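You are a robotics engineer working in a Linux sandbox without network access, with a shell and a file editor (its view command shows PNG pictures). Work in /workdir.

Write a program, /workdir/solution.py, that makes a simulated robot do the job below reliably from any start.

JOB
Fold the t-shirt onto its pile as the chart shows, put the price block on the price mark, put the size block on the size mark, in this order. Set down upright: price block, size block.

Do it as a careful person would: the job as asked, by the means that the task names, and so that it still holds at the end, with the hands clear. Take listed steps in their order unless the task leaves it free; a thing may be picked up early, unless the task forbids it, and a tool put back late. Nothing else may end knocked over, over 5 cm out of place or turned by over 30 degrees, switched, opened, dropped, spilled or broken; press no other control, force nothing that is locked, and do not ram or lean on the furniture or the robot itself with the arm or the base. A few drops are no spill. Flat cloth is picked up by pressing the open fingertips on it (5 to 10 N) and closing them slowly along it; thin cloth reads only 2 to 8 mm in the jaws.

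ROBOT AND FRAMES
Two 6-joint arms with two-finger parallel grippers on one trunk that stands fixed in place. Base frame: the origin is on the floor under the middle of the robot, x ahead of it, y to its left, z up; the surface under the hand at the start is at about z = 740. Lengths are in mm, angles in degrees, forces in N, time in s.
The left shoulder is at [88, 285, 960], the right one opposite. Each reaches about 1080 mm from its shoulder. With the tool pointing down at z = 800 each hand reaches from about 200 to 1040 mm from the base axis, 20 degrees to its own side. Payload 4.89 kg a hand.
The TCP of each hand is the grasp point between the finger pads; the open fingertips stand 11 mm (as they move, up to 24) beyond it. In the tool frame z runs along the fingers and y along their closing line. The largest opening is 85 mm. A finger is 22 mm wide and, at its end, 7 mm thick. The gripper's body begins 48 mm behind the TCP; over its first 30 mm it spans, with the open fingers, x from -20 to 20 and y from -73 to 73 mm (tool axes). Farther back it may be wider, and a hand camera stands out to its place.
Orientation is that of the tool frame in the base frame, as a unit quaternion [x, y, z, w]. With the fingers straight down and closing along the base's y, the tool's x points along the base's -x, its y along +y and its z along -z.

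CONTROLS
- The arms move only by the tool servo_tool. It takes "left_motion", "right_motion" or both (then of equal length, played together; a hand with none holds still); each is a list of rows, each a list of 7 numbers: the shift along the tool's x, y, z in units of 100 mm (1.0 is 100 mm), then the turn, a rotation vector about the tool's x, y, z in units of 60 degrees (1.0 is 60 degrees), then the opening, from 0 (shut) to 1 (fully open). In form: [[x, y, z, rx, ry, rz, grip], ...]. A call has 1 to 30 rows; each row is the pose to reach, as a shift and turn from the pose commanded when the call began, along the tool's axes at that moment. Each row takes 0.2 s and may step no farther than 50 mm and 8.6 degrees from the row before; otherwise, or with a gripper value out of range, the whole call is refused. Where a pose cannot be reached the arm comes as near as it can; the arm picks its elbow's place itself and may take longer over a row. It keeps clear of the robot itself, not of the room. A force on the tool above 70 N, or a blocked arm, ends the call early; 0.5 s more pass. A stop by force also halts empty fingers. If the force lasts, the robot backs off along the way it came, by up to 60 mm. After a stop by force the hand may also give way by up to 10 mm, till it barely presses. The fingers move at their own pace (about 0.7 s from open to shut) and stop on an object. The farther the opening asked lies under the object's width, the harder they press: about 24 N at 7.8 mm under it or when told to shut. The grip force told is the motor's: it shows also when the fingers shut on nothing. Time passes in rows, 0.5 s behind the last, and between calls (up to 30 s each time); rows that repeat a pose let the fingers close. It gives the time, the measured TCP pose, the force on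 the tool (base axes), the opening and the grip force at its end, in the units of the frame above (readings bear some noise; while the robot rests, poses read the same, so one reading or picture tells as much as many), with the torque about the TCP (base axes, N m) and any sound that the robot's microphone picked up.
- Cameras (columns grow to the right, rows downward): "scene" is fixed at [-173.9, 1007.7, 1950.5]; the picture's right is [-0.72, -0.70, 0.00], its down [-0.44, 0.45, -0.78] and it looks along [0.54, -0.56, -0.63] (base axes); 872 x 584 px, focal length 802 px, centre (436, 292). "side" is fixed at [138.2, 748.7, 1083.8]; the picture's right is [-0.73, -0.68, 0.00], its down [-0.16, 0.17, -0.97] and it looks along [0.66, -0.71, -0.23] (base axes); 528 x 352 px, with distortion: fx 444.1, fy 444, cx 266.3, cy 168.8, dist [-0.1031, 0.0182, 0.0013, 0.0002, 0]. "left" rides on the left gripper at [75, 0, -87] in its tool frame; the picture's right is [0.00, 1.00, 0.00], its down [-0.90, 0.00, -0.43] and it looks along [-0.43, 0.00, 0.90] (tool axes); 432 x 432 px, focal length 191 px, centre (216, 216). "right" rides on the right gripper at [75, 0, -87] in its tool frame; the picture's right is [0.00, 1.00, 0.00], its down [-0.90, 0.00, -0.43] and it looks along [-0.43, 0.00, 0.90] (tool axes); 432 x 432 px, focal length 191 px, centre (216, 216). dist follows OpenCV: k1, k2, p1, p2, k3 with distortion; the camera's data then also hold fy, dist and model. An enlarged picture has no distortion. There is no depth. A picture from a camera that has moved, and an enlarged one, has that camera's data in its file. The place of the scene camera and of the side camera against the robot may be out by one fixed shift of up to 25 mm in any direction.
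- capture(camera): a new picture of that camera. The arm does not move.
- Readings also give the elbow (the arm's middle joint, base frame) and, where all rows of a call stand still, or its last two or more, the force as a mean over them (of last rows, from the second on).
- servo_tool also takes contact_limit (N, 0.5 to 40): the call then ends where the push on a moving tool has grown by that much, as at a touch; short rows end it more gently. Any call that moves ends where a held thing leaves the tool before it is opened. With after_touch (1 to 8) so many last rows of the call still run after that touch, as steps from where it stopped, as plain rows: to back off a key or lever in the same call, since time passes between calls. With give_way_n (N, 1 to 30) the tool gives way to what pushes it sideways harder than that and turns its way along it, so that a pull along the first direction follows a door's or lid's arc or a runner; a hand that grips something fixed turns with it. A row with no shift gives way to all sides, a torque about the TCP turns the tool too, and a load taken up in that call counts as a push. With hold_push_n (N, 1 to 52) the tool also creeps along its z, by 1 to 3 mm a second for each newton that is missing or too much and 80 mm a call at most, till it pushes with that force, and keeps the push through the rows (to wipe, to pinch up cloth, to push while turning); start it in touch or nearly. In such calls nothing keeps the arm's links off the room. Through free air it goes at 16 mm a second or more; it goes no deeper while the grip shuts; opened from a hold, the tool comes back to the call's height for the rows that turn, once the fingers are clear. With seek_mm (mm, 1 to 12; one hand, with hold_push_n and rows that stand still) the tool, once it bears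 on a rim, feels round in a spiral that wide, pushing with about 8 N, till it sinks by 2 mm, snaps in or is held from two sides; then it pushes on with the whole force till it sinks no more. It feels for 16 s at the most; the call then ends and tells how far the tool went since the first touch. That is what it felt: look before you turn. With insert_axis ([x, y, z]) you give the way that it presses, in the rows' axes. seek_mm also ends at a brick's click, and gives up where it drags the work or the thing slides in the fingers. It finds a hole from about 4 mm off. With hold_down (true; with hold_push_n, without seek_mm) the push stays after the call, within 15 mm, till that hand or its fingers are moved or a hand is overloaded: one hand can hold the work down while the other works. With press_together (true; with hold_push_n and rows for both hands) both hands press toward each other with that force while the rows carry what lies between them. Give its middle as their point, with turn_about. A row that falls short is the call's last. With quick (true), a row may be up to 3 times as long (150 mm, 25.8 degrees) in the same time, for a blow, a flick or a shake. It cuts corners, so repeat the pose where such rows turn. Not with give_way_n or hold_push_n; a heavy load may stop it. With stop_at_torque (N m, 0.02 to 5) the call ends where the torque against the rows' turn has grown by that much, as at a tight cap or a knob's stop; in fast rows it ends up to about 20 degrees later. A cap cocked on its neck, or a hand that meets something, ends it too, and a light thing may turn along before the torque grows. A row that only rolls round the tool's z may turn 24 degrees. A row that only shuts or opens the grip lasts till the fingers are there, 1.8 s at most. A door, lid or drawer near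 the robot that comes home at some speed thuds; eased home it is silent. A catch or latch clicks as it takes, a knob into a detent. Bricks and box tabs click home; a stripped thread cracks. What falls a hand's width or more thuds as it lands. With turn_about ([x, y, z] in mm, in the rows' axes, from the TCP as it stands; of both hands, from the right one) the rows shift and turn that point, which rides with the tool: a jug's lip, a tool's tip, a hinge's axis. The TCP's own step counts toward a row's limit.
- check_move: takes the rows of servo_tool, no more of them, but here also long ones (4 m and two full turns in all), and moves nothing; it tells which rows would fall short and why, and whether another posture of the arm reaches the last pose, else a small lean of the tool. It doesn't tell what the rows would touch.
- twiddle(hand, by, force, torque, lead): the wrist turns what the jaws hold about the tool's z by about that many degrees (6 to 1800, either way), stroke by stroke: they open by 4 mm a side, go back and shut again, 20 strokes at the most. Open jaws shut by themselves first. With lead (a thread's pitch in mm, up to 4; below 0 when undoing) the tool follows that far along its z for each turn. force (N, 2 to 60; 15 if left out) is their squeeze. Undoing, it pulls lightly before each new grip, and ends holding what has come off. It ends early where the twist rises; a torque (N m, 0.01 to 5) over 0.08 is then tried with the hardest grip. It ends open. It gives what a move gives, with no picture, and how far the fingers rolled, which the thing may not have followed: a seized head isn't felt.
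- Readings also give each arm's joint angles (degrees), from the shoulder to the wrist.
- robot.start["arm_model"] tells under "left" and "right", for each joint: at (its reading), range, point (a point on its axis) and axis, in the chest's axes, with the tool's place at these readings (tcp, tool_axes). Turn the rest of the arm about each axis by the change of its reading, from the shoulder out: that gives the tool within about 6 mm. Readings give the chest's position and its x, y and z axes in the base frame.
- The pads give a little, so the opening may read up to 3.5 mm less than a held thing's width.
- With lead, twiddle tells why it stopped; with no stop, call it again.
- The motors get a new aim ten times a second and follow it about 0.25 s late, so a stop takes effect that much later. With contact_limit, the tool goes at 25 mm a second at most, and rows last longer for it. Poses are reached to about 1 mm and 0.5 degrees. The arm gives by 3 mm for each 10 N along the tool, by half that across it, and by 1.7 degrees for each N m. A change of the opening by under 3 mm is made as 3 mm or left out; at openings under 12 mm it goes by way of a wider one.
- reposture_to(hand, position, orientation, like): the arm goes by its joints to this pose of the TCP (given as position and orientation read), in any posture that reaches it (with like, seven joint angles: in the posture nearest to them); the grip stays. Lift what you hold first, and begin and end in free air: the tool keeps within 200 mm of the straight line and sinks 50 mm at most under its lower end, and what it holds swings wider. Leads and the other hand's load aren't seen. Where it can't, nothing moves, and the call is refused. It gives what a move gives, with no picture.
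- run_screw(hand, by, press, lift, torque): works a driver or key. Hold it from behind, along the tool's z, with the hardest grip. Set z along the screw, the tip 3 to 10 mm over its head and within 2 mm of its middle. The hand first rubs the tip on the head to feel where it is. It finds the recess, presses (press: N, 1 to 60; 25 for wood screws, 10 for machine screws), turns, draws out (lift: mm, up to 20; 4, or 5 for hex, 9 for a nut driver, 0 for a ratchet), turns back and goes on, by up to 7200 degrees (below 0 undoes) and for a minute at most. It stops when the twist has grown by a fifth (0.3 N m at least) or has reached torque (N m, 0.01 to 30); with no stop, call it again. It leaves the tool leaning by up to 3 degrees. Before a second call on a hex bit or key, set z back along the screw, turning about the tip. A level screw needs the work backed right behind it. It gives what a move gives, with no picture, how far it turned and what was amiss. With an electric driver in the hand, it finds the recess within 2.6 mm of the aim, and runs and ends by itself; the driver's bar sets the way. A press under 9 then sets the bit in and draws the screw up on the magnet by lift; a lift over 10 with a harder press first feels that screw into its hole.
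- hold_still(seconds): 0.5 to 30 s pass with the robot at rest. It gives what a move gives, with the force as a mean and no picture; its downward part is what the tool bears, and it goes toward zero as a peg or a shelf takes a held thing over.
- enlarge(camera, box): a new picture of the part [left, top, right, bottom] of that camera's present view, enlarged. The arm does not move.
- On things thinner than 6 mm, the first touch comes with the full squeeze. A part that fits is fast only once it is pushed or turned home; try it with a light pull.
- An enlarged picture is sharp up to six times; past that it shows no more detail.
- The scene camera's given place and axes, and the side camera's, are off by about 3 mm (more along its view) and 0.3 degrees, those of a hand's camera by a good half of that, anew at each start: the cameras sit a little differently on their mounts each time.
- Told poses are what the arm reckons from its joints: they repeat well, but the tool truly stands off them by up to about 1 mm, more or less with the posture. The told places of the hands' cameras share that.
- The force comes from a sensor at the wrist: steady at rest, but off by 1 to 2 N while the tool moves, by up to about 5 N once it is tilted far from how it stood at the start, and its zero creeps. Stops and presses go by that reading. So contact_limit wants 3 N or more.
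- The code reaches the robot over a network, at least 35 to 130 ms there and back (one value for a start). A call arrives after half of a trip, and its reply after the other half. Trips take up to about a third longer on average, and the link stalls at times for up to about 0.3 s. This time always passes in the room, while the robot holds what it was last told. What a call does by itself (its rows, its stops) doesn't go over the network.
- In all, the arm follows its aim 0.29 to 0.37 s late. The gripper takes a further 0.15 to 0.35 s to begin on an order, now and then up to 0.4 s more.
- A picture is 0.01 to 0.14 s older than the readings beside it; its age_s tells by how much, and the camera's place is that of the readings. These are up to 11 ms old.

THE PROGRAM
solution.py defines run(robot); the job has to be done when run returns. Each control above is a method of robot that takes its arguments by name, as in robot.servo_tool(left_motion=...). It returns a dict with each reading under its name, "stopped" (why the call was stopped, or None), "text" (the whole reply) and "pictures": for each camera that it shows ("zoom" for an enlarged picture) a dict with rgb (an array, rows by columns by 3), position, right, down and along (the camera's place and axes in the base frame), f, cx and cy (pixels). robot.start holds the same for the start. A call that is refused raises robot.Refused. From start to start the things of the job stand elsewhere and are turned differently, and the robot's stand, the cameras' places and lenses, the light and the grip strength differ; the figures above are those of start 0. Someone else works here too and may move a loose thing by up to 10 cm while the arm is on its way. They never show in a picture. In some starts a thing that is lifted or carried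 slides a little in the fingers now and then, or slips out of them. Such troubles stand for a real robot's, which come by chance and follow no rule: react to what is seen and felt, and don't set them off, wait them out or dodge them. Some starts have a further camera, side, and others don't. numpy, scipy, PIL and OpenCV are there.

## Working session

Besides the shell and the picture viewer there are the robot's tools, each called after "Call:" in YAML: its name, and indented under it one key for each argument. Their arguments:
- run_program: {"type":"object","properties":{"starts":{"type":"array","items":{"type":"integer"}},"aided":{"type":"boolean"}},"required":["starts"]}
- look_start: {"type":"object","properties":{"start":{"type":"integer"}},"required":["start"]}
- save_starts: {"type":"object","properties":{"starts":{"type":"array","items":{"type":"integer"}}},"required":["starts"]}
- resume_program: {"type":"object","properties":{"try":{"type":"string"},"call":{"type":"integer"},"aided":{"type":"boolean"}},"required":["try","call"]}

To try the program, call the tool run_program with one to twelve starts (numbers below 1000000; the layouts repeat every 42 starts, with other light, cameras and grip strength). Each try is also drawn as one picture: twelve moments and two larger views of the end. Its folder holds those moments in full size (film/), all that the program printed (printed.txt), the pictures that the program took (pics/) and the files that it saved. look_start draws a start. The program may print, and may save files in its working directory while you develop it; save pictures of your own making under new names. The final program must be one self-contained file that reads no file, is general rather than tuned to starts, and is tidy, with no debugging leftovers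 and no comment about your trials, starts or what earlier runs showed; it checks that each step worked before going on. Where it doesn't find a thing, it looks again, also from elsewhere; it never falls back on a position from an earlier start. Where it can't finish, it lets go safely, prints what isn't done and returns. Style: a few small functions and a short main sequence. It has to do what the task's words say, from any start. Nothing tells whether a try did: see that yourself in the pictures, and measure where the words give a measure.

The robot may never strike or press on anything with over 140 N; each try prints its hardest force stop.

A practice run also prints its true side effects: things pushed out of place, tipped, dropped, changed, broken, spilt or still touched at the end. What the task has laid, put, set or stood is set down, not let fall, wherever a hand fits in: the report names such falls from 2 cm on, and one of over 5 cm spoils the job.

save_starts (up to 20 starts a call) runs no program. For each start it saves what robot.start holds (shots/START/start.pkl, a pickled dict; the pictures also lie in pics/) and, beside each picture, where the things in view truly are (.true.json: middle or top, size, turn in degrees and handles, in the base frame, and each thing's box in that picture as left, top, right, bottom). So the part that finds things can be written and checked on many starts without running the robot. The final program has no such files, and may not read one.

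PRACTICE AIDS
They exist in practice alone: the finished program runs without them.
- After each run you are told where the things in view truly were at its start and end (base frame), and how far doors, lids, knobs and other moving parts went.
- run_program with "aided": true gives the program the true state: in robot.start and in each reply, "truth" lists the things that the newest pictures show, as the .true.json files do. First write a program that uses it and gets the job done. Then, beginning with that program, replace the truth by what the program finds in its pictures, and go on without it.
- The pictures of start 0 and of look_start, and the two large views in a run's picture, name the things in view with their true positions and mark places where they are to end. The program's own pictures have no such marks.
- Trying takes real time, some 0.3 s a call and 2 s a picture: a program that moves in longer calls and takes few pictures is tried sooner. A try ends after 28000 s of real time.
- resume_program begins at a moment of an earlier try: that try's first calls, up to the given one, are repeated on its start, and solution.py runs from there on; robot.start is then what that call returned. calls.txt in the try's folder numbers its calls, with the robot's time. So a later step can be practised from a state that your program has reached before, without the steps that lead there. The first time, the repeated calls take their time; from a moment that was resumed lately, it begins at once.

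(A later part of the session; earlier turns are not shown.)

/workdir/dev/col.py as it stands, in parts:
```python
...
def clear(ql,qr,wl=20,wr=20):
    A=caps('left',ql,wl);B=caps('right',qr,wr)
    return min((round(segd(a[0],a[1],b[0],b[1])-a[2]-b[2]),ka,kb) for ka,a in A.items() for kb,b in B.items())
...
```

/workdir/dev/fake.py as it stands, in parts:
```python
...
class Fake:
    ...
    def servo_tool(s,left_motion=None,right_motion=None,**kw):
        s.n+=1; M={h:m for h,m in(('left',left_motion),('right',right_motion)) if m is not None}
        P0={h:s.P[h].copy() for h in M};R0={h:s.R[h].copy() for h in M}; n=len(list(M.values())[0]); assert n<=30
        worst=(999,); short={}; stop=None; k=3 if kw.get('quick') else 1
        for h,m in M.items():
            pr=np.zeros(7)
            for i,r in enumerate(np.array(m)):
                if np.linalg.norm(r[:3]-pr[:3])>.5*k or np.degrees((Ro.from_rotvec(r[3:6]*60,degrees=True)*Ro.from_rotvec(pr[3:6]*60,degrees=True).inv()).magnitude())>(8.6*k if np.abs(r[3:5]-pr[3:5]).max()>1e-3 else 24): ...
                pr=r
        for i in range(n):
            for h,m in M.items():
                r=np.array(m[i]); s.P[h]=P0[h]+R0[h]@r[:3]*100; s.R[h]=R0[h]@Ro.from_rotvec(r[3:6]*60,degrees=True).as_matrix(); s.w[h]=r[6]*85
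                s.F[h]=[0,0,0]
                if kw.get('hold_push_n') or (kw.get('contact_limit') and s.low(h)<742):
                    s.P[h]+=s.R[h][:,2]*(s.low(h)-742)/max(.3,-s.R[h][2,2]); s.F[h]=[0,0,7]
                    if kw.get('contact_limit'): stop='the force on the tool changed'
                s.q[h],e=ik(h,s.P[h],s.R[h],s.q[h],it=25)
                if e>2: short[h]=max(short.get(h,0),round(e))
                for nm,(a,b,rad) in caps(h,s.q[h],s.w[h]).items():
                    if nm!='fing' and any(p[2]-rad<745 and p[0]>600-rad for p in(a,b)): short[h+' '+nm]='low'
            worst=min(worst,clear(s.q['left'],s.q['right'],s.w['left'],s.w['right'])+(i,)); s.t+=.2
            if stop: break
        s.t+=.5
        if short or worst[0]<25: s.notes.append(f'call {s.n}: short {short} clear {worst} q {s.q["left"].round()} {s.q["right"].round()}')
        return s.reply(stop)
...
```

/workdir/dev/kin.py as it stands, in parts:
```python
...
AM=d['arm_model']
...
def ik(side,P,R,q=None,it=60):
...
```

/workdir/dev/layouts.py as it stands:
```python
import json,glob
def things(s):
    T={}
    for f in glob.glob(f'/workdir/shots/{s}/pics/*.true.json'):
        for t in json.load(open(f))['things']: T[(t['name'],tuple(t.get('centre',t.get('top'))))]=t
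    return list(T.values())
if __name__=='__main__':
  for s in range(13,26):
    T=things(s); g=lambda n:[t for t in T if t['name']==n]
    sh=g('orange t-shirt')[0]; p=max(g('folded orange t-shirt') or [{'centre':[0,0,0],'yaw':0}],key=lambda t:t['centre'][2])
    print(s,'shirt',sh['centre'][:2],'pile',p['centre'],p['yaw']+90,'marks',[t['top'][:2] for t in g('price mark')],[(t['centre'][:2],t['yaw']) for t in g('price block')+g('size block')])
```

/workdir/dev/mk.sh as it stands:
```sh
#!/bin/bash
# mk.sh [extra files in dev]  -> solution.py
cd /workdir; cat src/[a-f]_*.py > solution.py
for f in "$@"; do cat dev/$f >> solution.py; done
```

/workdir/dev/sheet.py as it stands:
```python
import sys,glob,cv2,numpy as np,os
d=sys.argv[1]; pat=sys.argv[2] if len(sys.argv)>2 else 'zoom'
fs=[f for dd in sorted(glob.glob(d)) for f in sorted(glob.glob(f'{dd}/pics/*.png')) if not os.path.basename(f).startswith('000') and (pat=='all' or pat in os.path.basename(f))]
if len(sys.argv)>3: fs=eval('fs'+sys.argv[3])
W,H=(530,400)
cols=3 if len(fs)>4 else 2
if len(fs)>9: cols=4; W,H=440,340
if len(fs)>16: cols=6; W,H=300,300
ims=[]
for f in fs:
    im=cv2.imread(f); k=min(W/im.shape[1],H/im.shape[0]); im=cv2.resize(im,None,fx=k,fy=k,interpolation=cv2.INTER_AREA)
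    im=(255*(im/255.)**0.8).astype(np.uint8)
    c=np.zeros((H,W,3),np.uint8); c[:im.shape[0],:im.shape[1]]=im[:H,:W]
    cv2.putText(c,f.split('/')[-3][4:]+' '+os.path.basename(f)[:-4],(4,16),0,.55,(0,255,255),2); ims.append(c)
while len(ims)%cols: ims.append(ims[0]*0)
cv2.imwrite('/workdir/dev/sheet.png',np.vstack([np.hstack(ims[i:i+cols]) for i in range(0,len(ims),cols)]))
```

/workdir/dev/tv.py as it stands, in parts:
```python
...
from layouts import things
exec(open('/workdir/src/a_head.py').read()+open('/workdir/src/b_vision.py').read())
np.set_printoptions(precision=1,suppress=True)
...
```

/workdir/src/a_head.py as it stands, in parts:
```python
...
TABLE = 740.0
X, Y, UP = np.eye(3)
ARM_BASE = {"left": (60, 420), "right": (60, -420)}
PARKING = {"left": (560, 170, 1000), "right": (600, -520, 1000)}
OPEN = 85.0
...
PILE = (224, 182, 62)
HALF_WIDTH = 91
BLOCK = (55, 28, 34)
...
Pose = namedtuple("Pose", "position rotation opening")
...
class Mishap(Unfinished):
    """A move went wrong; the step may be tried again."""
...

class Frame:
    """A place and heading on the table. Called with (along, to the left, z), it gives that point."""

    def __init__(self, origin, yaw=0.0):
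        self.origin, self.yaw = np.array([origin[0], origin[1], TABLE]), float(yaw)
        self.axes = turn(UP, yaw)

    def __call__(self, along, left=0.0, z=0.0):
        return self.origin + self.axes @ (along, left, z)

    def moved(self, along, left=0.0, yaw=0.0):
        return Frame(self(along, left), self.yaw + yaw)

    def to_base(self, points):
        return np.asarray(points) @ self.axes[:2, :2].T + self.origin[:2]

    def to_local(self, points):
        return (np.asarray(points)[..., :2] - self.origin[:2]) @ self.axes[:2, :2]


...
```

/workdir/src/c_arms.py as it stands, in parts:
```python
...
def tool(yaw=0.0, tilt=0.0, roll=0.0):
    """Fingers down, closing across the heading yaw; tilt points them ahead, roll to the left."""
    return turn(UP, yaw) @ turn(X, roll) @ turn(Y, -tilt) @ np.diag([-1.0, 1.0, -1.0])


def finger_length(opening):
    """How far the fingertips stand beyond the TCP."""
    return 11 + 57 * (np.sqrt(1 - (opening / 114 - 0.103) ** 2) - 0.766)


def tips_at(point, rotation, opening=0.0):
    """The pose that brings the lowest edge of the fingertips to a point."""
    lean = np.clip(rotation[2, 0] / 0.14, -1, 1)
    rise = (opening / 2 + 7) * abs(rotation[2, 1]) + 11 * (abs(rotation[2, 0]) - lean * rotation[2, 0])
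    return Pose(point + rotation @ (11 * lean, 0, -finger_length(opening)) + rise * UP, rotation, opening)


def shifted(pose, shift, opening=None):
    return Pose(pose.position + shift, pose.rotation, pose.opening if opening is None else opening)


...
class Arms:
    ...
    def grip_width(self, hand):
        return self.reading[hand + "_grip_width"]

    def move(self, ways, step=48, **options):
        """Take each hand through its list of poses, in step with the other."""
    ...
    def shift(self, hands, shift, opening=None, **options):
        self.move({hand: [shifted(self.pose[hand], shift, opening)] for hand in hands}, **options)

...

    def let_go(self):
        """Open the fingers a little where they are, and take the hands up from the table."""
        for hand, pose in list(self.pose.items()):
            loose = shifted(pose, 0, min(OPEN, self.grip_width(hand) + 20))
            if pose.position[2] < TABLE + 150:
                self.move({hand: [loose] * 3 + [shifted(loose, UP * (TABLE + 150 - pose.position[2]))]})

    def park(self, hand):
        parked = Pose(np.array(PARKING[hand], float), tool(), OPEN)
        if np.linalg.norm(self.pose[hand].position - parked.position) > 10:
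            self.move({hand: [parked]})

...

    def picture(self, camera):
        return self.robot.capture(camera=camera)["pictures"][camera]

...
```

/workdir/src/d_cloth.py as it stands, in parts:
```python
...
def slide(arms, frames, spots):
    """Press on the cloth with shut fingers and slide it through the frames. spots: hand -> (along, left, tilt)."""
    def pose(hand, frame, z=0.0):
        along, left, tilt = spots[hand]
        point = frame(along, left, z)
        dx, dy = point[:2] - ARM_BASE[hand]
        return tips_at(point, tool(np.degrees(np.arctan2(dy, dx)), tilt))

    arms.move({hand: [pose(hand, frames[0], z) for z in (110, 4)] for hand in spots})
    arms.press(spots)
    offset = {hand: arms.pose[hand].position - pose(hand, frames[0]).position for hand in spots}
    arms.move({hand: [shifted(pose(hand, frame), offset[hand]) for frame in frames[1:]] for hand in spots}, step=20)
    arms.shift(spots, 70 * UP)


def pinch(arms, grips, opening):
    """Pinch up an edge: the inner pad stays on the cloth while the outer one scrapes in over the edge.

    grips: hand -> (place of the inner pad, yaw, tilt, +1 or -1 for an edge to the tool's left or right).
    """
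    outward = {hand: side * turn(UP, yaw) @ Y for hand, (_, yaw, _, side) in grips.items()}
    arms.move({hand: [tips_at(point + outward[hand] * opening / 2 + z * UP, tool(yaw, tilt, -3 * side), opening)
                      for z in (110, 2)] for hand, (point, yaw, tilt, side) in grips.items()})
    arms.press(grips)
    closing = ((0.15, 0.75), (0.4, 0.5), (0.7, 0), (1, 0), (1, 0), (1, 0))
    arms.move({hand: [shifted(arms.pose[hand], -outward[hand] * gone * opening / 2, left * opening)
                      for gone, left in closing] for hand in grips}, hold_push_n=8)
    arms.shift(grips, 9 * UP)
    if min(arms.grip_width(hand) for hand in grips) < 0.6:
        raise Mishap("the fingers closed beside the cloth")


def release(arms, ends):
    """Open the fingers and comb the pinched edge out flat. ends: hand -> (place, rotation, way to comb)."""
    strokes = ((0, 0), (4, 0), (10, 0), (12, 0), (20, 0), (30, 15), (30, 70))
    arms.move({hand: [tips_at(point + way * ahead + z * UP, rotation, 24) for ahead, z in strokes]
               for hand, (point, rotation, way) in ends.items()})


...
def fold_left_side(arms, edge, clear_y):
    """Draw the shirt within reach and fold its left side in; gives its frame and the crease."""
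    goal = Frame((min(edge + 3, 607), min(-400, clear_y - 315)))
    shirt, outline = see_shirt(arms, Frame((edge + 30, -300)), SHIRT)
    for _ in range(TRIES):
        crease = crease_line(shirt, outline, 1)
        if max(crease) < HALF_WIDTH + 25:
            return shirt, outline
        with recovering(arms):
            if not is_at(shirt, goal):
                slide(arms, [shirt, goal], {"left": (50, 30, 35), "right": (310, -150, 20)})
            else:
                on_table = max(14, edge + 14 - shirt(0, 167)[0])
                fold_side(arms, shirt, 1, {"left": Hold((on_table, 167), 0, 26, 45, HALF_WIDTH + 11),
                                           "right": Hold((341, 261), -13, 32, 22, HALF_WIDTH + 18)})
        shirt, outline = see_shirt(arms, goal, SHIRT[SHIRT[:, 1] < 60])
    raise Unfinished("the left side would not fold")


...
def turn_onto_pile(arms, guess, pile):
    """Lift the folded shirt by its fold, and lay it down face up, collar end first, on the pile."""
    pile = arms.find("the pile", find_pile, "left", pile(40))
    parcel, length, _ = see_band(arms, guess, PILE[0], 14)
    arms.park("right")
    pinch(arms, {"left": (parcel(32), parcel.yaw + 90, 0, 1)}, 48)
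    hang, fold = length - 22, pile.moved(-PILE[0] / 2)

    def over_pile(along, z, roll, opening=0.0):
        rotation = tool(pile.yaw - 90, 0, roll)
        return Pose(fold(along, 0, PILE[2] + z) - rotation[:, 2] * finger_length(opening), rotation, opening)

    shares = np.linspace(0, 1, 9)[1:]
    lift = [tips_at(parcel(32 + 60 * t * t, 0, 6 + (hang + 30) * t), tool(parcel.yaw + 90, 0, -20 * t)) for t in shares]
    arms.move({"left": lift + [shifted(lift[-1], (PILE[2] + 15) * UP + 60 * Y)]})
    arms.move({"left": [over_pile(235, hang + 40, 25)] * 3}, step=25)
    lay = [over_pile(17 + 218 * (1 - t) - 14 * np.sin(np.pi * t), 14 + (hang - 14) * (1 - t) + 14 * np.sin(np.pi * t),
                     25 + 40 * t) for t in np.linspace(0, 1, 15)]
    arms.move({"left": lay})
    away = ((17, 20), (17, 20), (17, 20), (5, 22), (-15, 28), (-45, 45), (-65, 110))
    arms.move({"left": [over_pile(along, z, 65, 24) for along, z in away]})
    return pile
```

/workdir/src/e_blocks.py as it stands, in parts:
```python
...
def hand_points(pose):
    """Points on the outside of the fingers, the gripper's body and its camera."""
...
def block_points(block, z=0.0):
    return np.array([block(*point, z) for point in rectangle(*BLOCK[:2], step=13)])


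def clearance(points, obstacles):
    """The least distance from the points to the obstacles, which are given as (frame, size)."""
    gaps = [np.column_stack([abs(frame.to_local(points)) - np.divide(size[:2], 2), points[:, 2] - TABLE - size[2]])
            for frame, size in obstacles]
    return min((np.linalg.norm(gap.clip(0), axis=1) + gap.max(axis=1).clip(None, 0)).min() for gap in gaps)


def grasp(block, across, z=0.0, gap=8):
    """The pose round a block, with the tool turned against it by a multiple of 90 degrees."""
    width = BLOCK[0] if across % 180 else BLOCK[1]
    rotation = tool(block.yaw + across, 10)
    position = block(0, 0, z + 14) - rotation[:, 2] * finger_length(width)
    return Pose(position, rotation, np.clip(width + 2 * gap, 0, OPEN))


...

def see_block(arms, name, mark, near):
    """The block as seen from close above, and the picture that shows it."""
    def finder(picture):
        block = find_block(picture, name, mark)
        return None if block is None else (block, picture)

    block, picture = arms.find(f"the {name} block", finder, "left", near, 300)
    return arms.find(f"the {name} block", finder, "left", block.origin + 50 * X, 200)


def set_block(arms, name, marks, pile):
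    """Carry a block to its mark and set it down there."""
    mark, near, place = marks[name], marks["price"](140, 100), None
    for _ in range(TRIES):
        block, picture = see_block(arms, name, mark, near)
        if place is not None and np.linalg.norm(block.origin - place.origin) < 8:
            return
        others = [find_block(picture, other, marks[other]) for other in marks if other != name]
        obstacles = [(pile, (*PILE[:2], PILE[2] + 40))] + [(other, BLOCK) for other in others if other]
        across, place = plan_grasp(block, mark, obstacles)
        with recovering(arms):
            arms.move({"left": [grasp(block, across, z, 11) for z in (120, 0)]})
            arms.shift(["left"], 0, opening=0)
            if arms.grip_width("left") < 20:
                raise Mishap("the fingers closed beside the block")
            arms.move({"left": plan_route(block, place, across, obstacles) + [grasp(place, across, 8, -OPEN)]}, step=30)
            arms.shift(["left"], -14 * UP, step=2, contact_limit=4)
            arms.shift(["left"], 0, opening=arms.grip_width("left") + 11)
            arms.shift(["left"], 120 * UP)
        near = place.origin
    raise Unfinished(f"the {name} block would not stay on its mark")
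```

```bash
cd /workdir/src; python - <<'E'
s=open('d_cloth.py').read()
s=s.replace("over_pile(235, hang + 40, 25)","over_pile(235, hang + 30, 45)").replace("25 + 40 * t) for t in","45 + 20 * t) for t in")
open('d_cloth.py','w').write(s)
s=open('e_blocks.py').read()
i=s.index('def grasp('); j=s.index('def see_block')
s=s[:i]+'''def grasp(block, grip, z=0.0, gap=-OPEN):
    """The pose round a block, with a gap at each pad. grip: the tool's turn against the block, and its tilt."""
    width = BLOCK[0] if grip[0] % 180 else BLOCK[1]
    rotation = tool(block.yaw + grip[0], grip[1])
    position = block(0, 0, z + 14) - rotation[:, 2] * finger_length(width)
    return Pose(position, rotation, np.clip(width + 2 * gap, 0, OPEN))


def plan_grasp(block, mark, pile, obstacles):
    """The grip, and the place as near the mark's centre as there is room for."""
    def lack(points, room):
        return 4 * max(0, room - clearance(points, obstacles))

    def pick_cost(grip):
        pose = grasp(block, grip, gap=11)
        reach = np.linalg.norm((pose.position - 242 * pose.rotation[:, 2])[:2] - ARM_BASE["left"])
        return lack(hand_points(pose), 10) + 4 * max(0, reach - 880) + abs(wrapped(block.yaw + grip[0])) / 30 + grip[1] / 4

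    def place_cost(grip, place):
        return (lack(hand_points(grasp(place, grip, gap=5)), 4) + lack(block_points(place), 1)
                + np.linalg.norm(place.origin - mark.origin) + abs(wrapped(2 * place.yaw - 180)) / 20
                + abs(place.yaw + grip[0]) / 60)

    grips = {(across, tilt): pick_cost((across, tilt)) for across in (0, 90, 180, 270) for tilt in (10, 30)}
    options = [(grip, Frame(mark(-back, aside), yaw - grip[0])) for grip in grips if grips[grip] < min(grips.values()) + 25
               for yaw in (0, pile.yaw, 90, -90) for back in range(0, 29, 2) for aside in (-12, -6, 0, 6, 12)]
    return min(options, key=lambda option: grips[option[0]] + place_cost(*option))


def plan_route(block, place, grip, obstacles):
    """Poses that carry the block to just over its place, no higher than the obstacles ask."""
    start = Frame(block.origin, wrapped(block.yaw + grip[0]) - grip[0])
    corner = Frame((place.origin[0], block.origin[1]), place.yaw)
    for z in (15, BLOCK[2] + 20, PILE[2] + 60):
        for frames in ([start, place], [start, corner, place]):
            passed = [Frame(a.origin + t * (b.origin - a.origin), a.yaw + t * (b.yaw - a.yaw))
                      for a, b in zip(frames, frames[1:]) for t in np.linspace(0, 1, 12)]
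            room = [clearance(np.vstack([block_points(frame, z), hand_points(grasp(frame, grip, z, 0))]), obstacles)
                    for frame in passed]
            if min(room) > min(12, room[0] - 1, room[-1] - 1) or z > PILE[2]:
                return [grasp(frame, grip, z) for frame in frames]


'''+s[j:]
s=s.replace("across, place = plan_grasp(block, mark, obstacles)","grip, place = plan_grasp(block, mark, pile, obstacles)")
s=s.replace("grasp(block, across, z, 11)","grasp(block, grip, z, 11)").replace("plan_route(block, place, across, obstacles) + [grasp(place, across, 8, -OPEN)]","plan_route(block, place, grip, obstacles) + [grasp(place, grip, 8)]")
open('e_blocks.py','w').write(s)
s=open('a_head.py').read()
s=s.replace('''class Frame:''','''def wrapped(angle):
    return (angle + 180) % 360 - 180


class Frame:''')
open('a_head.py','w').write(s)
E
cd ../dev; (python fake2.py 2 4 5 9 8 10 11 > /tmp/f1 2>&1 & python fake2.py 13 16 17 19 21 18 > /tmp/f2 2>&1; wait); cat /tmp/f1 /tmp/f2 | grep -v 'call 14' | sed 's/time.*pile/pile/; s/short {} //; s/across //g'; ./mk.sh hooks.py
```

```text
start 2 pile [878.0, 70.0] 1.0 edge 587.0 | price (90, 10) off [0. 0.] yaw -90.0 z 14 legs 1 | size (270, 10) off [0. 0.] yaw -270.0 z 53 legs 1
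start 4 pile [880.0, 131.0] 4.0 edge 637.0 | price (270, 10) off [0. 0.] yaw -270.0 z 14 legs 1 | size (90, 10) off [0. 0.] yaw -90.0 z 53 legs 2
start 5 pile [806.0, 144.0] -19.0 edge 587.0 | price (270, 10) off [0. 0.] yaw -289.0 z 53 legs 2 | size (90, 10) off [0. 0.] yaw -90.0 z 53 legs 1
start 9 pile [892.0, 118.0] 7.0 edge 587.0 | price (0, 10) off [0. 0.] yaw 90.0 z 17 legs 1 | size (90, 10) off [0. 0.] yaw -90.0 z 53 legs 2
start 8 pile [801.0, 129.0] 26.0 edge 587.0 | price (0, 10) off [-4.  0.] yaw -90.0 z 17 legs 1 | size (90, 10) off [0. 0.] yaw -90.0 z 121 legs 1
start 10 pile [761.0, 161.0] -3.0 edge 587.0 | price (270, 10) off [-12.   0.] yaw -273.0 z 14 legs 2 | size (270, 10) off [-18.   0.] yaw -270.0 z 53 legs 2
start 11 pile [807.0, 197.0] 7.0 edge 637.0 | price (270, 10) off [0. 6.] yaw -360.0 z 53 legs 1 | size (90, 10) off [-18.   0.] yaw -83.0 z 121 legs 1
start 13 pile (848, 90) -22 edge 587.0 | price (180, 30) off [0. 0.] yaw -90.0 z 54 legs 2 | size (90, 10) off [0. 0.] yaw -90.0 z 53 legs 1
     set_block<run call 76: short {'left': 270} clear (357, 'elbow', 'upper', 29)
     set_block<run call 77: short {'left': 222} clear (354, 'elbow', 'upper', 0)
     set_block<run call 78: short {'left': 222} clear (353, 'elbow', 'upper', 3)
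     set_block<run call 79: short {'left': 222} clear (353, 'elbow', 'upper', 0)
     set_block<run call 80: short {'left': 222} clear (357, 'elbow', 'upper', 0)
     look<find call 81: short {'left': 584} clear (372, 'elbow', 'upper', 0)
     look<find call 83: short {'left': 586} clear (415, 'elbow', 'elbow', 2)
     look<find call 85: short {'left': 618} clear (423, 'elbow', 'elbow', 0)
     look<find call 87: short {'left': 624} clear (458, 'elbow', 'elbow', 0)
start 16 pile (830, 100) 0 edge 637.0 | price (90, 10) off [0. 0.] yaw -90.0 z 53 legs 2 | size (270, 10) off [0. 0.] yaw -270.0 z 53 legs 2
start 17 pile [766.0, 144.0] 22.0 edge 587.0 | price (270, 10) off [-28.   6.] yaw -270.0 z 14 legs 2 | size (270, 10) off [0. 0.] yaw -248.0 z 121 legs 1
start 19 pile [805.0, 109.0] 0.0 edge 637.0 | price (90, 10) off [-20.   0.] yaw -90.0 z 14 legs 2 | size (270, 10) off [-20.   0.] yaw -270.0 z 53 legs 2
start 21 pile [763.0, 127.0] -14.0 edge 587.0 | price (90, 10) off [0. 0.] yaw -104.0 z 53 legs 2 | size (270, 10) off [-22.   6.] yaw -284.0 z 53 legs 2
start 18 pile [768.0, 84.0] 1.0 edge 587.0 | price (90, 10) off [-8.  0.] yaw -90.0 z 53 legs 2 | size (90, 10) off [-6.  0.] yaw -90.0 z 121 legs 1
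```

Call:
run_program:
  starts: [3,19]
  aided: true

```text
start 3: the program ran to its end; ended at 87 s after 56 calls; force stops 0; side effects: none; picture: runs/016_start3/film.png
truly, at the start (base frame, mm): orange t-shirt middle [835.0, -262.0, 742.0], its own corners (two of the hem, then the upper outer ends) [[608.0, -434.0, 742.0], [600.0, -101.0, 742.0], [944.0, -7.0, 743.0], [956.0, -512.0, 743.0]], the middle of its top edge [1038.0, -257.0, 742.0], 100% lying open; price block middle [794.0, 312.0, 757.0], turned 150.0 degrees; price mark top [647.0, 190.0, 740.0], turned -90.0 degrees; size block middle [657.0, 362.0, 757.0], turned 30.0 degrees; size mark top [647.0, 95.0, 740.0], turned -90.0 degrees; folded orange t-shirt middle [827.0, 129.0, 792.0], turned -86.0 degrees; folded orange t-shirt middle [840.0, 131.0, 771.0], turned -85.0 degrees; folded orange t-shirt middle [834.0, 134.0, 750.0], turned -88.0 degrees
truly, at the end (base frame, mm): orange t-shirt middle [822.0, -401.0, 742.0], its own corners (two of the hem, then the upper outer ends) [[593.0, -570.0, 742.0], [589.0, -238.0, 742.0], [934.0, -147.0, 742.0], [939.0, -652.0, 742.0]], the middle of its top edge [1024.0, -399.0, 742.0], 100% lying open; price block middle [794.0, 312.0, 757.0], turned 150.0 degrees; price mark top [647.0, 190.0, 740.0], turned -90.0 degrees; size block middle [657.0, 362.0, 757.0], turned 30.0 degrees; size mark top [647.0, 95.0, 740.0], turned -90.0 degrees; folded orange t-shirt middle [827.0, 129.0, 792.0], turned -86.0 degrees; folded orange t-shirt middle [840.0, 131.0, 771.0], turned -85.0 degrees
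Not done: t-shirt, price block, size block (the left side would not fold)

start 19: the program ran to its end; ended at 86 s after 55 calls; force stops 0; side effects: none; picture: runs/016_start19/film.png
truly, at the start (base frame, mm): orange t-shirt middle [900.0, -289.0, 742.0], its own corners (two of the hem, then the upper outer ends) [[660.0, -442.0, 742.0], [678.0, -110.0, 742.0], [1028.0, -43.0, 743.0], [1001.0, -547.0, 743.0]], the middle of its top edge [1102.0, -300.0, 742.0], 100% lying open; price block middle [778.0, 309.0, 757.0], turned 155.0 degrees; price mark top [697.0, 190.0, 740.0], turned -90.0 degrees; size block middle [945.0, 307.0, 757.0], turned 119.0 degrees; size mark top [697.0, 95.0, 740.0], turned -90.0 degrees; folded orange t-shirt middle [805.0, 109.0, 792.0], turned -90.0 degrees; folded orange t-shirt middle [818.0, 108.0, 771.0], turned -89.0 degrees
truly, at the end (base frame, mm): orange t-shirt middle [841.0, -400.0, 742.0], its own corners (two of the hem, then the upper outer ends) [[620.0, -565.0, 723.0], [620.0, -242.0, 720.0], [953.0, -147.0, 743.0], [956.0, -650.0, 742.0]], the middle of its top edge [1043.0, -398.0, 742.0], 100% lying open; price block middle [778.0, 309.0, 757.0], turned 155.0 degrees; price mark top [697.0, 190.0, 740.0], turned -90.0 degrees; size block middle [945.0, 307.0, 757.0], turned 119.0 degrees; size mark top [697.0, 95.0, 740.0], turned -90.0 degrees; folded orange t-shirt middle [805.0, 109.0, 792.0], turned -90.0 degrees; folded orange t-shirt middle [818.0, 108.0, 771.0], turned -89.0 degrees; folded orange t-shirt middle [809.0, 112.0, 750.0], turned -91.0 degrees
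Not done: t-shirt, price block, size block (the left side would not fold)
```

```bash
cd /workdir; head -42 runs/016_start3/log.txt | cut -c1-230; grep -n "pinch\|find_shirt" runs/016_start19/log.txt | head -14 | cut -c1-230; python dev/sheet.py 'runs/016*' zoom
```

```text
[1] park<look t=2 | r [ 600 -520 1000] e[0.1 0.1 0.3] F[ 0.  -0.3 -0.3] w85.1 
[2] look<find t=4 | l [ 759  150 1090] e[-0.7  0.2 -0.1] F[-0.1  0.1 -0.1] w85.1 
   truth 748.0 [[608, -434, 742], [600, -101, 742], [944, -7, 743], [956, -512, 743]] [1038.0, -257.0, 742.0]
[3] capture left
  > find_mark F(649,189,0.0)
  > find_mark F(650,94,0.0)
  > find_pile F(827,128,4.0)
  > table_edge 588
[4] park<look t=6 | l [ 560  170 1000] e[-0.4 -0.1  0.1] F[-0.5 -0.1  0.2] w85.1 
[5] look<find t=8 | r [ 828 -299 1070] e[0.2 0.8 0.1] F[-0.2 -0.1 -0.5] w85.1 
   truth 748.0 [[608, -434, 742], [600, -101, 742], [944, -7, 743], [956, -512, 743]] [1038.0, -257.0, 742.0]
[6] capture right
  > find_shirt (F(606,-265,1.3) ..)
[7] enlarge right
  > crease_line [164.5 256. ]
[8] slide<fold_left_side t=12 | l [ 652 -231  771] e[-0.2 -0.2  0.9] F[-1.2  1.   0.9] w0.0 | r [ 922 -408  771] e[0.2 0.2 0.6] F[-0.9  0.  -0.1] w0.0 
[9] press<slide t=14 | l [ 654 -233  768] e[ 1.8 -1.8 -2. ] F[-0.5  1.8  4. ] w0.0 | r [ 924 -408  768] e[ 2.7  0.2 -2.3] F[-1.8 -0.3  6.9] w0.0 
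[10] slide<fold_left_side t=16 | l [ 640 -368  768] e[-0.2  0.5  0.1] F[0.4 2.3 3.4] w0.0 | r [ 906 -549  768] e[0.7 0.7 0. ] F[-1.   1.9  7.8] w0.0 
[11] slide<fold_left_side t=17 | l [ 640 -368  835] e[-0.1 -0.5 -2.6] F[-0.6  0.5 -0.4] w0.0 | r [ 906 -550  833] e[ 0.1  0.2 -4.7] F[-0.9 -0.3 -0.5] w0.0 
[12] park<look t=20 | l [562 171 997] e[ 1.6  1.4 -2.6] F[-0.7  0.4  0.9] w85.1 
[13] look<find t=22 | r [ 801 -399 1069] e[ 0.4  1.3 -1. ] F[ 0.  -0.2 -0.2] w85.1 
   truth 747.0 [[593, -570, 742], [589, -238, 742], [934, -147, 742], [939, -652, 742]] [1024.0, -399.0, 742.0]
[14] capture right
  > find_shirt (F(592,-400,0.7) ..)
[15] enlarge right
  > crease_line [163.7 254.5]
[16] pinch<fold_side t=26 | l [ 595 -239  875] e[ -1.3   0.3 108. ] F[-1.1  1.6  0.2] w38.5 | r [ 920 -162  889] e[ -8.8 -15.1 120.7] F[-1.5 -0.1 -0.3] w38.1 
[17] press<pinch t=27 | l [ 600 -239  870] e[ 5.2 -0.1 -5.6] F[-1.5  1.6  0.7] w38.5 | r [ 926 -165  874] e[  5.   -2.3 -15.4] F[-1.5  0.4 -0.6] w38.1 
[18] pinch<fold_side t=29 | l [ 602 -259  868] e[ 1.8 -0.7 -1.9] F[-1.6  1.6 -0.6] w0.0 | r [ 924 -183  868] e[ 2.2 -0.1 -6.1] F[-1.6 -0.1 -0.3] w0.0 
[19] pinch<fold_side t=30 | l [ 602 -258  876] e[-0.1  0.3 -0.6] F[-1.3  1.6 -0.1] w0.0 | r [ 924 -183  876] e[ 0.   0.  -0.4] F[-1.6 -0.1 -1. ] w0.0 
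[20] let_go<recovering t=32 | l [ 602 -258  886] e[-0.1  0.3 -4.3] F[-1.3  1.9 -0.7] w20.0 
[21] let_go<recovering t=34 | r [ 924 -184  890] e[ 0.  -0.2 -0.1] F[-1.5 -0.2 -0.6] w20.0 
[22] park<look t=36 | l [ 600 -245  890] e[  40.4 -414.9 -110.4] F[-1.9  0.6 -0.1] w26.6 
[23] look<find t=38 | r [ 803 -401 1070] e[ 1.6 -1.4 -0.5] F[-0.6 -0.1 -0.3] w84.7 
   truth 747.0 [[593, -570, 742], [589, -238, 742], [934, -147, 742], [939, -652, 742]] [1024.0, -399.0, 742.0]
[24] capture right
  > find_shirt (F(592,-401,0.7) ..)
[25] enlarge right
  > crease_line [163.4 253.8]
[26] pinch<fold_side t=41 | l [ 596 -239  875] e[  0.    0.1 107.4] F[-1.3  1.3  0. ] w37.7 | r [ 926 -153  882] e[ -3.8  -5.2 113.3] F[-1.6 -0.5 -0.8] w38.5 
[27] press<pinch t=43 | l [ 602 -239  869] e[ 5.8  0.1 -5.5] F[-1.6  2.   0.7] w37.7 | r [ 932 -154  866] e[  6.3  -1.7 -15.5] F[-1.5 -0.4 -0.3] w38.5 
[28] pinch<fold_side t=45 | l [ 605 -259  867] e[ 2.9 -0.6 -2.5] F[-2.   1.6  0.5] w0.0 | r [ 929 -174  860] e[ 1.5 -0.9 -6.2] F[-1.6  0.1 -0.1] w0.0 
13:  > find_shirt (F(670,-276,-3.3) ..)
24:  > find_shirt (F(609,-399,0.2) ..)
27:[16] pinch<fold_side t=26 | l [ 638 -236  872] e[ -2.3   1.1 104.9] F[ 0.3  0.1 -1.2] w37.9 | r [ 943 -160  888] e[ -5.3 -11.3 119. ] F[ 0.8 -1.6 -0.6] w37.9 
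28:[17] press<pinch t=28 | l [ 651 -237  859] e[ 12.6  -0.8 -12.7] F[ 0.2 -0.1 -0.6] w37.9 | r [ 950 -162  871] e[  6.6  -2.9 -16.7] F[-0.1 -1.6 -0.2] w37.9 
29:[18] pinch<fold_side t=30 | l [ 658 -256  853] e[ 6.6 -0.1 -6.8] F[ 0.4 -0.1 -0.9] w0.0 | r [ 948 -182  863] e[ 2.3 -0.8 -7.9] F[-0.1 -0.9 -0.2] w0.0 
30:[19] pinch<fold_side t=31 | l [ 658 -256  862] e[ 0.2 -0.1 -0.1] F[ 0.5  0.1 -0.9] w0.0 | r [ 948 -182  872] e[ 0.  -0.2 -0.3] F[-0.1 -1.4 -0.9] w0.0 
37:  > find_shirt (F(609,-399,0.2) ..)
40:[26] pinch<fold_side t=42 | l [ 641 -237  875] e[  0.6   0.6 108. ] F[ 0.7 -0.3 -1. ] w37.9 | r [ 944 -155  882] e[ -3.4  -7.  113.2] F[-0.4 -1.3 -0.6] w38.4 
41:[27] press<pinch t=43 | l [ 654 -238  862] e[ 12.3  -0.9 -12.8] F[ 0.5 -0.5 -1.2] w37.9 | r [ 951 -157  865] e[  6.8  -2.5 -16.5] F[ 0.6 -1.6  0.4] w38.4 
42:[28] pinch<fold_side t=45 | l [ 662 -257  855] e[ 7.8 -0.8 -7.2] F[ 0.   0.4 -1.1] w0.0 | r [ 950 -177  856] e[ 3.1 -1.2 -8.9] F[ 0.1 -0.9  0.4] w0.0 
43:[29] pinch<fold_side t=46 | l [ 662 -257  864] e[ 0.2  0.2 -0.3] F[ 0.4  0.2 -1.3] w0.0 | r [ 950 -177  866] e[ 0.2 -0.2  0.1] F[-0.1 -0.8  0.1] w0.0 
50:  > find_shirt (F(609,-399,0.3) ..)
53:[36] pinch<fold_side t=57 | l [ 640 -238  875] e[ -0.7  -0.2 108.2] F[ 1.2  0.  -1.4] w37.9 | r [ 944 -153  881] e[ -3.1  -5.2 112.1] F[-0.4 -1.2 -0.4] w37.9 
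54:[37] press<pinch t=59 | l [ 653 -238  863] e[ 13.4  -0.4 -12.8] F[ 0.   0.  -1.3] w37.9 | r [ 950 -156  865] e[  5.8  -2.9 -16. ] F[ 0.3 -1.3  0. ] w37.9 
```

```bash
cd /workdir/dev; cat > t1.py <<'E'
from col import *
exec(open('/workdir/src/a_head.py').read()+open('/workdir/src/c_arms.py').read())
def pr(a,b,wl=38): 
    ql,el=ik('left',a.position,a.rotation);qr,er=ik('right',b.position,b.rotation); c=clear(ql,qr,wl,wl); return f'{c[0]}{c[1][:2]}{c[2][:2]}'+('!' if max(el,er)>1 else '')
print('stuck',pr(Pose(np.array([595,-239,875.]),tool(0,45,-3),0),Pose(np.array([920,-162,889.]),tool(-13,22,-3),0)))
for x0,xl in((590,604),(607,651)):
 for yc in(-400,-430):
  for tl in(45,52):
   for tr in (22,30):
    S=Frame((x0,yc)); o=[]
    for z in(110,70,40,2): o.append(pr(tips_at(S(xl-x0,160,z),tool(0,tl,-3),38),tips_at(S(338,248,z),tool(-13,tr,-3),38)))
    o.append('|')
    for t in(0,.25,.5,.75,1):
        o.append(pr(tips_at(S(xl-x0,102+39*np.cos(t*np.pi),6+6*t+31*np.sin(t*np.pi)),tool(0,tl)),tips_at(S(334,109+121*np.cos(t*np.pi),6+6*t+97*np.sin(t*np.pi)),tool(-13+26*t,tr)),0))
    for z in(12,50,82): o.append(pr(tips_at(S(xl-x0,33,z),tool(0,tl),24),tips_at(S(341,-42,z),tool(13,tr),24),24))
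    print(x0,yc,tl,tr,*o)
E
python t1.py
```

```text
stuck 39w3up
590 -400 45 22 22w3up 41w3up 55w3up 72w3up | 82w3up 96w3up 102w3up 96w3up 84w3up 80w3up 64w3up 50w3up
590 -400 45 30 39w3up 54w3up 66w3up 81w3up | 89w3up 105w3up 110w3up 101w3up 87w3up 83w3up 68w3up 56w3up
590 -400 52 22 30w3up 51w3up 66w3up 85w3up | 93w3up 103w3up 106w3up 100w3up 92w3up 89w3up 71w3up 56w3up
590 -400 52 30 45w3up 63w3up 76w3up 92w3up | 99w3up 111w3up 113w3up 105w3up 93w3up 91w3up 74w3up 61w3up
590 -430 45 22 32w3up 50w3up 63w3up 79w3up | 89w3up 101w3up 104w3up 97w3up 84w3up 82w3up 66w3up 53w3up
590 -430 45 30 46w3up 61w3up 73w3up 87w3up | 96w3up 109w3up 112w3up 102w3up 86w3up 84w3up 70w3up 58w3up
590 -430 52 22 38w3up 58w3up 72w3up 91w3up | 99w3up 107w3up 108w3up 101w3up 92w3up 92w3up 74w3up 59w3up
590 -430 52 30 52w3up 68w3up 81w3up 97w3up | 105w3up 114w3up 115w3up 106w3up 94w3up 93w3up 77w3up 64w3up
607 -400 45 22 20w3el 41w3el 55w3el 72w3el | 87w3el 108w3up 118w3up 113w3up 99w3up 93w3up 78w3up 65w3up
607 -400 45 30 40w3el 57w3el 68w3fo 80w3fo | 77w3fo 101w3fo 121w3w2 115w3w2 101w3w2 98w3up 85w3up 74w3up
607 -400 52 22 36w3el 57w3up 71w3up 88w3up | 101w3up 116w3up 124w3up 119w3up 108w3up 103w3up 86w3up 72w3up
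607 -400 52 30 55w3el 73w3up 85w3up 100w3up | 109w3fo 127w3up 133w3up 126w3up 112w3up 107w3up 92w3up 80w3up
607 -430 45 22 30w3el 50w3el 65w3el 82w3el | 87w3fo 108w3fo 121w3up 113w3up 99w3up 124w3up! 94w3up! 78w3up!
607 -430 45 30 42w3fo 56w3fo 66w3fo 78w3fo | 75w3fo 97w3fo 119w3fo 115w3w2 100w3w2 128w3up! 100w3up! 86w3up!
607 -430 52 22 46w3el 67w3up 80w3up 97w3up | 109w3up 122w3up 126w3up 120w3up 108w3up 122w3up! 87w3up 73w3up
607 -430 52 30 63w3el 81w3up 93w3up 107w3up | 109w2fo 129w3fo 135w3up 126w3up 111w3up 126w3up! 93w3up 81w3up
```

```bash
cd /workdir/src; python - <<'E'
s=open('c_arms.py').read()
i=s.index('    def let_go('); j=s.index('    def picture(')
s=s[:i]+'''    def approach(self, ways):
        """Move, and make sure that the hands got there."""
        self.move(ways)
        if not all(self.is_at(hand, way[-1]) for hand, way in ways.items()):
            raise Mishap("a hand could not reach its place")

    def is_at(self, hand, pose):
        return np.linalg.norm(self.pose[hand].position - pose.position) < 6

    def let_go(self):
        """Open the fingers a little where they are, and take the hands up."""
        loose = {hand: shifted(pose, 0, min(OPEN, self.grip_width(hand) + 22)) for hand, pose in self.pose.items()}
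        self.move({hand: [pose] * 3 + [shifted(pose, 60 * UP)] for hand, pose in loose.items()})

    def make_way(self, hand, pose):
        """Take one hand to a pose and park the other, in whichever order the arms get past each other."""
        other = "right" if hand == "left" else "left"
        for mover, goal in [(other, Pose(np.array(PARKING[other], float), tool(), OPEN)), (hand, pose)] * 2:
            if not self.is_at(mover, goal):
                self.move({mover: [goal]})

    def look(self, hand, point, height=330):
        """A picture from above a point."""
        offset = np.array(point[:2]) - (10, 0) - ARM_BASE[hand]
        place = ARM_BASE[hand] + offset * min(1, 790 / np.linalg.norm(offset))
        self.make_way(hand, Pose(np.array([*place, TABLE + height]), tool(), OPEN))
        return self.picture(hand)

'''+s[j:]
open('c_arms.py','w').write(s)
s=open('d_cloth.py').read()
s=s.replace("arms.move({hand: [pose(hand, frames[0], z) for z in (110, 4)]","arms.approach({hand: [pose(hand, frames[0], z) for z in (50, 3)]")
s=s.replace('''    arms.move({hand: [tips_at(point + outward[hand] * opening / 2 + z * UP, tool(yaw, tilt, -3 * side), opening)
                      for z in (110, 2)]''','''    arms.approach({hand: [tips_at(point + outward[hand] * opening / 2 + z * UP, tool(yaw, tilt, -3 * side), opening)
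                          for z in (40, 2)]''')
s=s.replace('''    arms.park("right")
''','''    arms.make_way("left", arms.pose["left"])
''')
s=s.replace("0, 26, 45, HALF_WIDTH + 11","0, 26, 47, HALF_WIDTH + 11").replace("(30, 70))","(30, 60))").replace("arms.shift(spots, 70 * UP)","arms.shift(spots, 60 * UP)")
open('d_cloth.py','w').write(s)
s=open('e_blocks.py').read()
s=s.replace('arms.move({"left": [grasp(block, grip, z, 11)','arms.approach({"left": [grasp(block, grip, z, 11)')
open('e_blocks.py','w').write(s)
E
cd ../dev; sed -i 's/worst\[0\]<25/worst[0]<48/' fake.py; (python fake2.py 3 25 > /tmp/f1 2>&1 & python fake2.py 19 13 > /tmp/f2 2>&1; wait); cat /tmp/f1 /tmp/f2 | sed 's/time.*pile/pile/; s/short {} //; s/across //g'; ./mk.sh hooks.py; python -c "
from kin import *
print(AM['left']['range'],AM['left']['at'])"
```

```text
start 3 pile [827.0, 129.0] 4.0 edge 587.0 | price (180, 10) off [0. 0.] yaw -90.0 z 56 legs 2 | size (270, 10) off [0. 0.] yaw -270.0 z 53 legs 1
     make_way<look call 20: clear (40, 'w3', 'upper', 0)
     approach<pinch call 46: clear (43, 'fing', 'cam', 7)
     press<pinch call 47: clear (43, 'fing', 'cam', 0)
     pinch<fold_hem call 48: clear (45, 'w3', 'cam', 0)
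     pinch<fold_hem call 49: clear (45, 'w3', 'cam', 0)
     carry<fold_hem call 50: clear (46, 'w3', 'cam', 0)
     carry<fold_hem call 51: clear (46, 'w3', 'cam', 0)
     carry<fold_hem call 53: clear (45, 'w3', 'cam', 9)
     release<fold_hem call 54: clear (45, 'w3', 'cam', 5)
     make_way<look call 55: clear (33, 'w3', 'cam', 0)
start 25 pile [796.0, 1.0] 3.0 edge 587.0 | price (90, 10) off [0. 0.] yaw -90.0 z 14 legs 1 | size (270, 10) off [0. 0.] yaw -270.0 z 53 legs 2
     make_way<look call 20: clear (39, 'w3', 'upper', 0)
     approach<pinch call 46: clear (43, 'fing', 'cam', 8)
     press<pinch call 47: clear (43, 'fing', 'cam', 0)
     pinch<fold_hem call 48: clear (45, 'w3', 'cam', 2)
     pinch<fold_hem call 49: clear (45, 'w3', 'cam', 0)
     carry<fold_hem call 50: clear (46, 'w3', 'cam', 0)
     carry<fold_hem call 51: clear (46, 'w3', 'cam', 0)
     carry<fold_hem call 53: clear (45, 'w3', 'cam', 9)
     release<fold_hem call 54: clear (45, 'w3', 'cam', 5)
     make_way<look call 55: clear (33, 'w3', 'cam', 0)
start 19 pile [805.0, 109.0] 0.0 edge 637.0 | price (90, 10) off [-20.   0.] yaw -90.0 z 14 legs 2 | size (270, 10) off [-20.   0.] yaw -270.0 z 53 legs 2
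     approach<pinch call 46: clear (43, 'fing', 'cam', 7)
     press<pinch call 47: clear (43, 'fing', 'cam', 0)
     pinch<fold_hem call 48: clear (45, 'w3', 'cam', 2)
     pinch<fold_hem call 49: clear (45, 'w3', 'cam', 0)
     carry<fold_hem call 50: clear (46, 'w3', 'cam', 0)
     carry<fold_hem call 51: clear (46, 'w3', 'cam', 0)
     carry<fold_hem call 53: clear (45, 'w3', 'cam', 9)
     release<fold_hem call 54: clear (45, 'w3', 'cam', 5)
     make_way<look call 55: clear (27, 'w3', 'cam', 0)
start 13 pile (848, 90) -22 edge 587.0 | price (180, 30) off [0. 0.] yaw -90.0 z 54 legs 2 | size (90, 10) off [0. 0.] yaw -90.0 z 53 legs 1
     make_way<look call 20: clear (40, 'w3', 'upper', 0)
     approach<pinch call 46: clear (43, 'fing', 'cam', 7)
     press<pinch call 47: clear (43, 'fing', 'cam', 0)
     pinch<fold_hem call 48: clear (45, 'w3', 'cam', 2)
     pinch<fold_hem call 49: clear (45, 'w3', 'cam', 0)
     carry<fold_hem call 50: clear (46, 'w3', 'cam', 0)
     carry<fold_hem call 51: clear (46, 'w3', 'cam', 0)
     carry<fold_hem call 53: clear (45, 'w3', 'cam', 9)
     release<fold_hem call 54: clear (45, 'w3', 'cam', 5)
     make_way<look call 55: clear (33, 'w3', 'cam', 0)
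     set_block<run call 76: short {'left': 270} clear (357, 'elbow', 'upper', 29)
     set_block<run call 77: short {'left': 222} clear (354, 'elbow', 'upper', 0)
     set_block<run call 78: short {'left': 222} clear (353, 'elbow', 'upper', 3)
     set_block<run call 79: short {'left': 222} clear (353, 'elbow', 'upper', 0)
     set_block<run call 80: short {'left': 222} clear (357, 'elbow', 'upper', 0)
     make_way<look call 81: short {'left': 584} clear (372, 'elbow', 'upper', 0)
     make_way<look call 83: short {'left': 586} clear (415, 'elbow', 'elbow', 2)
     make_way<look call 85: short {'left': 618} clear (423, 'elbow', 'elbow', 0)
     make_way<look call 87: short {'left': 624} clear (458, 'elbow', 'elbow', 0)
[[-170.0, 170.0], [-95.0, 112.0], [0.0, 0.0], [2.0, 164.0], [-66.0, 273.0], [-170.0, 170.0], [-175.0, 175.0]] [-11.93, 10.45, 0.0, 98.15, 108.63, 89.95, -11.91]
```

```bash
cd /workdir/src; python - <<'E'
s=open('e_blocks.py').read()
s=s.replace('''        return lack(hand_points(pose), 10) + 4 * max(0, reach - 880) + abs(wrapped(block.yaw + grip[0])) / 30 + grip[1] / 4
''','''        yaw = abs(wrapped(block.yaw + grip[0]))
        return lack(hand_points(pose), 10) + 4 * max(0, reach - 880) + 4 * max(0, yaw - 140) + yaw / 30 + grip[1] / 4
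''')
s=s.replace("for t in np.linspace(0, 1, 12)]\n","for t in np.linspace(0, 1, 10)]\n").replace("return [grasp(frame, grip, z) for frame in frames]","return [grasp(frame, grip, z) for frame in passed[::3]] + [grasp(place, grip, z)]")
s=s.replace("+ abs(place.yaw + grip[0]) / 60)","+ abs(place.yaw + grip[0] - wrapped(block.yaw + grip[0])) / 60)")
open('e_blocks.py','w').write(s)
E
cd ../dev; python fake2.py -b 13 3 5; ./mk.sh hooks.py
```

```text
start 13 time 38 calls 31 pile (848, 90) -22 edge 587.0 | price across (180, 30) off [0. 0.] yaw -270.0 z 54 legs 7 | size across (180, 10) off [0. 0.] yaw -90.0 z 56 legs 4
start 3 time 37 calls 31 pile [827.0, 129.0] 4.0 edge 587.0 | price across (180, 10) off [0. 0.] yaw -270.0 z 56 legs 7 | size across (0, 10) off [0. 0.] yaw 90.0 z 56 legs 4
start 5 time 32 calls 31 pile [806.0, 144.0] -19.0 edge 587.0 | price across (270, 10) off [0. 0.] yaw -289.0 z 53 legs 7 | size across (90, 10) off [0. 0.] yaw -90.0 z 53 legs 4
```

Call:
run_program:
  starts: [3,19]
  aided: true

```text
start 3: the program ran to its end; ended at 192 s after 111 calls; force stops 0; side effects: none; picture: runs/017_start3/film.png
truly, at the start (base frame, mm): orange t-shirt middle [835.0, -262.0, 742.0], its own corners (two of the hem, then the upper outer ends) [[608.0, -434.0, 742.0], [600.0, -101.0, 742.0], [944.0, -7.0, 743.0], [956.0, -512.0, 743.0]], the middle of its top edge [1038.0, -257.0, 742.0], 100% lying open; price block middle [794.0, 312.0, 757.0], turned 150.0 degrees; price mark top [647.0, 190.0, 740.0], turned -90.0 degrees; size block middle [657.0, 362.0, 757.0], turned 30.0 degrees; size mark top [647.0, 95.0, 740.0], turned -90.0 degrees; folded orange t-shirt middle [827.0, 129.0, 792.0], turned -86.0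 degrees; folded orange t-shirt middle [840.0, 131.0, 771.0], turned -85.0 degrees; folded orange t-shirt middle [834.0, 134.0, 750.0], turned -88.0 degrees
truly, at the end (base frame, mm): orange t-shirt middle [818.0, 130.0, 822.0], its own corners (two of the hem, then the upper outer ends) [[907.0, 176.0, 814.0], [898.0, 92.0, 816.0], [843.0, 176.0, 838.0], [850.0, 94.0, 818.0]], the middle of its top edge [927.0, 129.0, 831.0], 23% lying open; price block middle [649.0, 191.0, 757.0], turned 90.0 degrees; price mark top [647.0, 190.0, 740.0], turned -90.0 degrees; size block middle [649.0, 94.0, 757.0], turned 90.0 degrees; size mark top [647.0, 95.0, 740.0], turned -90.0 degrees; folded orange t-shirt middle [827.0, 129.0, 792.0], turned -86.0 degrees; folded orange t-shirt middle [840.0, 131.0, 771.0], turned -85.0 degrees; folded orange t-shirt middle [834.0, 134.0, 750.0], turned -88.0 degrees

start 19: the program ran to its end; ended at 211 s after 122 calls; force stops 0; side effects: none; picture: runs/017_start19/film.png
truly, at the start (base frame, mm): orange t-shirt middle [900.0, -289.0, 742.0], its own corners (two of the hem, then the upper outer ends) [[660.0, -442.0, 742.0], [678.0, -110.0, 742.0], [1028.0, -43.0, 743.0], [1001.0, -547.0, 743.0]], the middle of its top edge [1102.0, -300.0, 742.0], 100% lying open; price block middle [778.0, 309.0, 757.0], turned 155.0 degrees; price mark top [697.0, 190.0, 740.0], turned -90.0 degrees; size block middle [945.0, 307.0, 757.0], turned 119.0 degrees; size mark top [697.0, 95.0, 740.0], turned -90.0 degrees; folded orange t-shirt middle [805.0, 109.0, 792.0], turned -90.0 degrees; folded orange t-shirt middle [818.0, 108.0, 771.0], turned -89.0 degrees
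truly, at the end (base frame, mm): orange t-shirt middle [805.0, 114.0, 818.0], its own corners (two of the hem, then the upper outer ends) [[909.0, 161.0, 810.0], [909.0, 40.0, 812.0], [828.0, 147.0, 825.0], [831.0, 71.0, 807.0]], the middle of its top edge [915.0, 116.0, 820.0], 27% lying open; price block middle [678.0, 191.0, 757.0], turned -90.0 degrees; price mark top [697.0, 190.0, 740.0], turned -90.0 degrees; size block middle [677.0, 97.0, 757.0], turned 90.0 degrees; size mark top [697.0, 95.0, 740.0], turned -90.0 degrees; folded orange t-shirt middle [806.0, 109.0, 792.0], turned -90.0 degrees; folded orange t-shirt middle [818.0, 108.0, 771.0], turned -89.0 degrees
Not done: size block (the size block is not to be seen)
```

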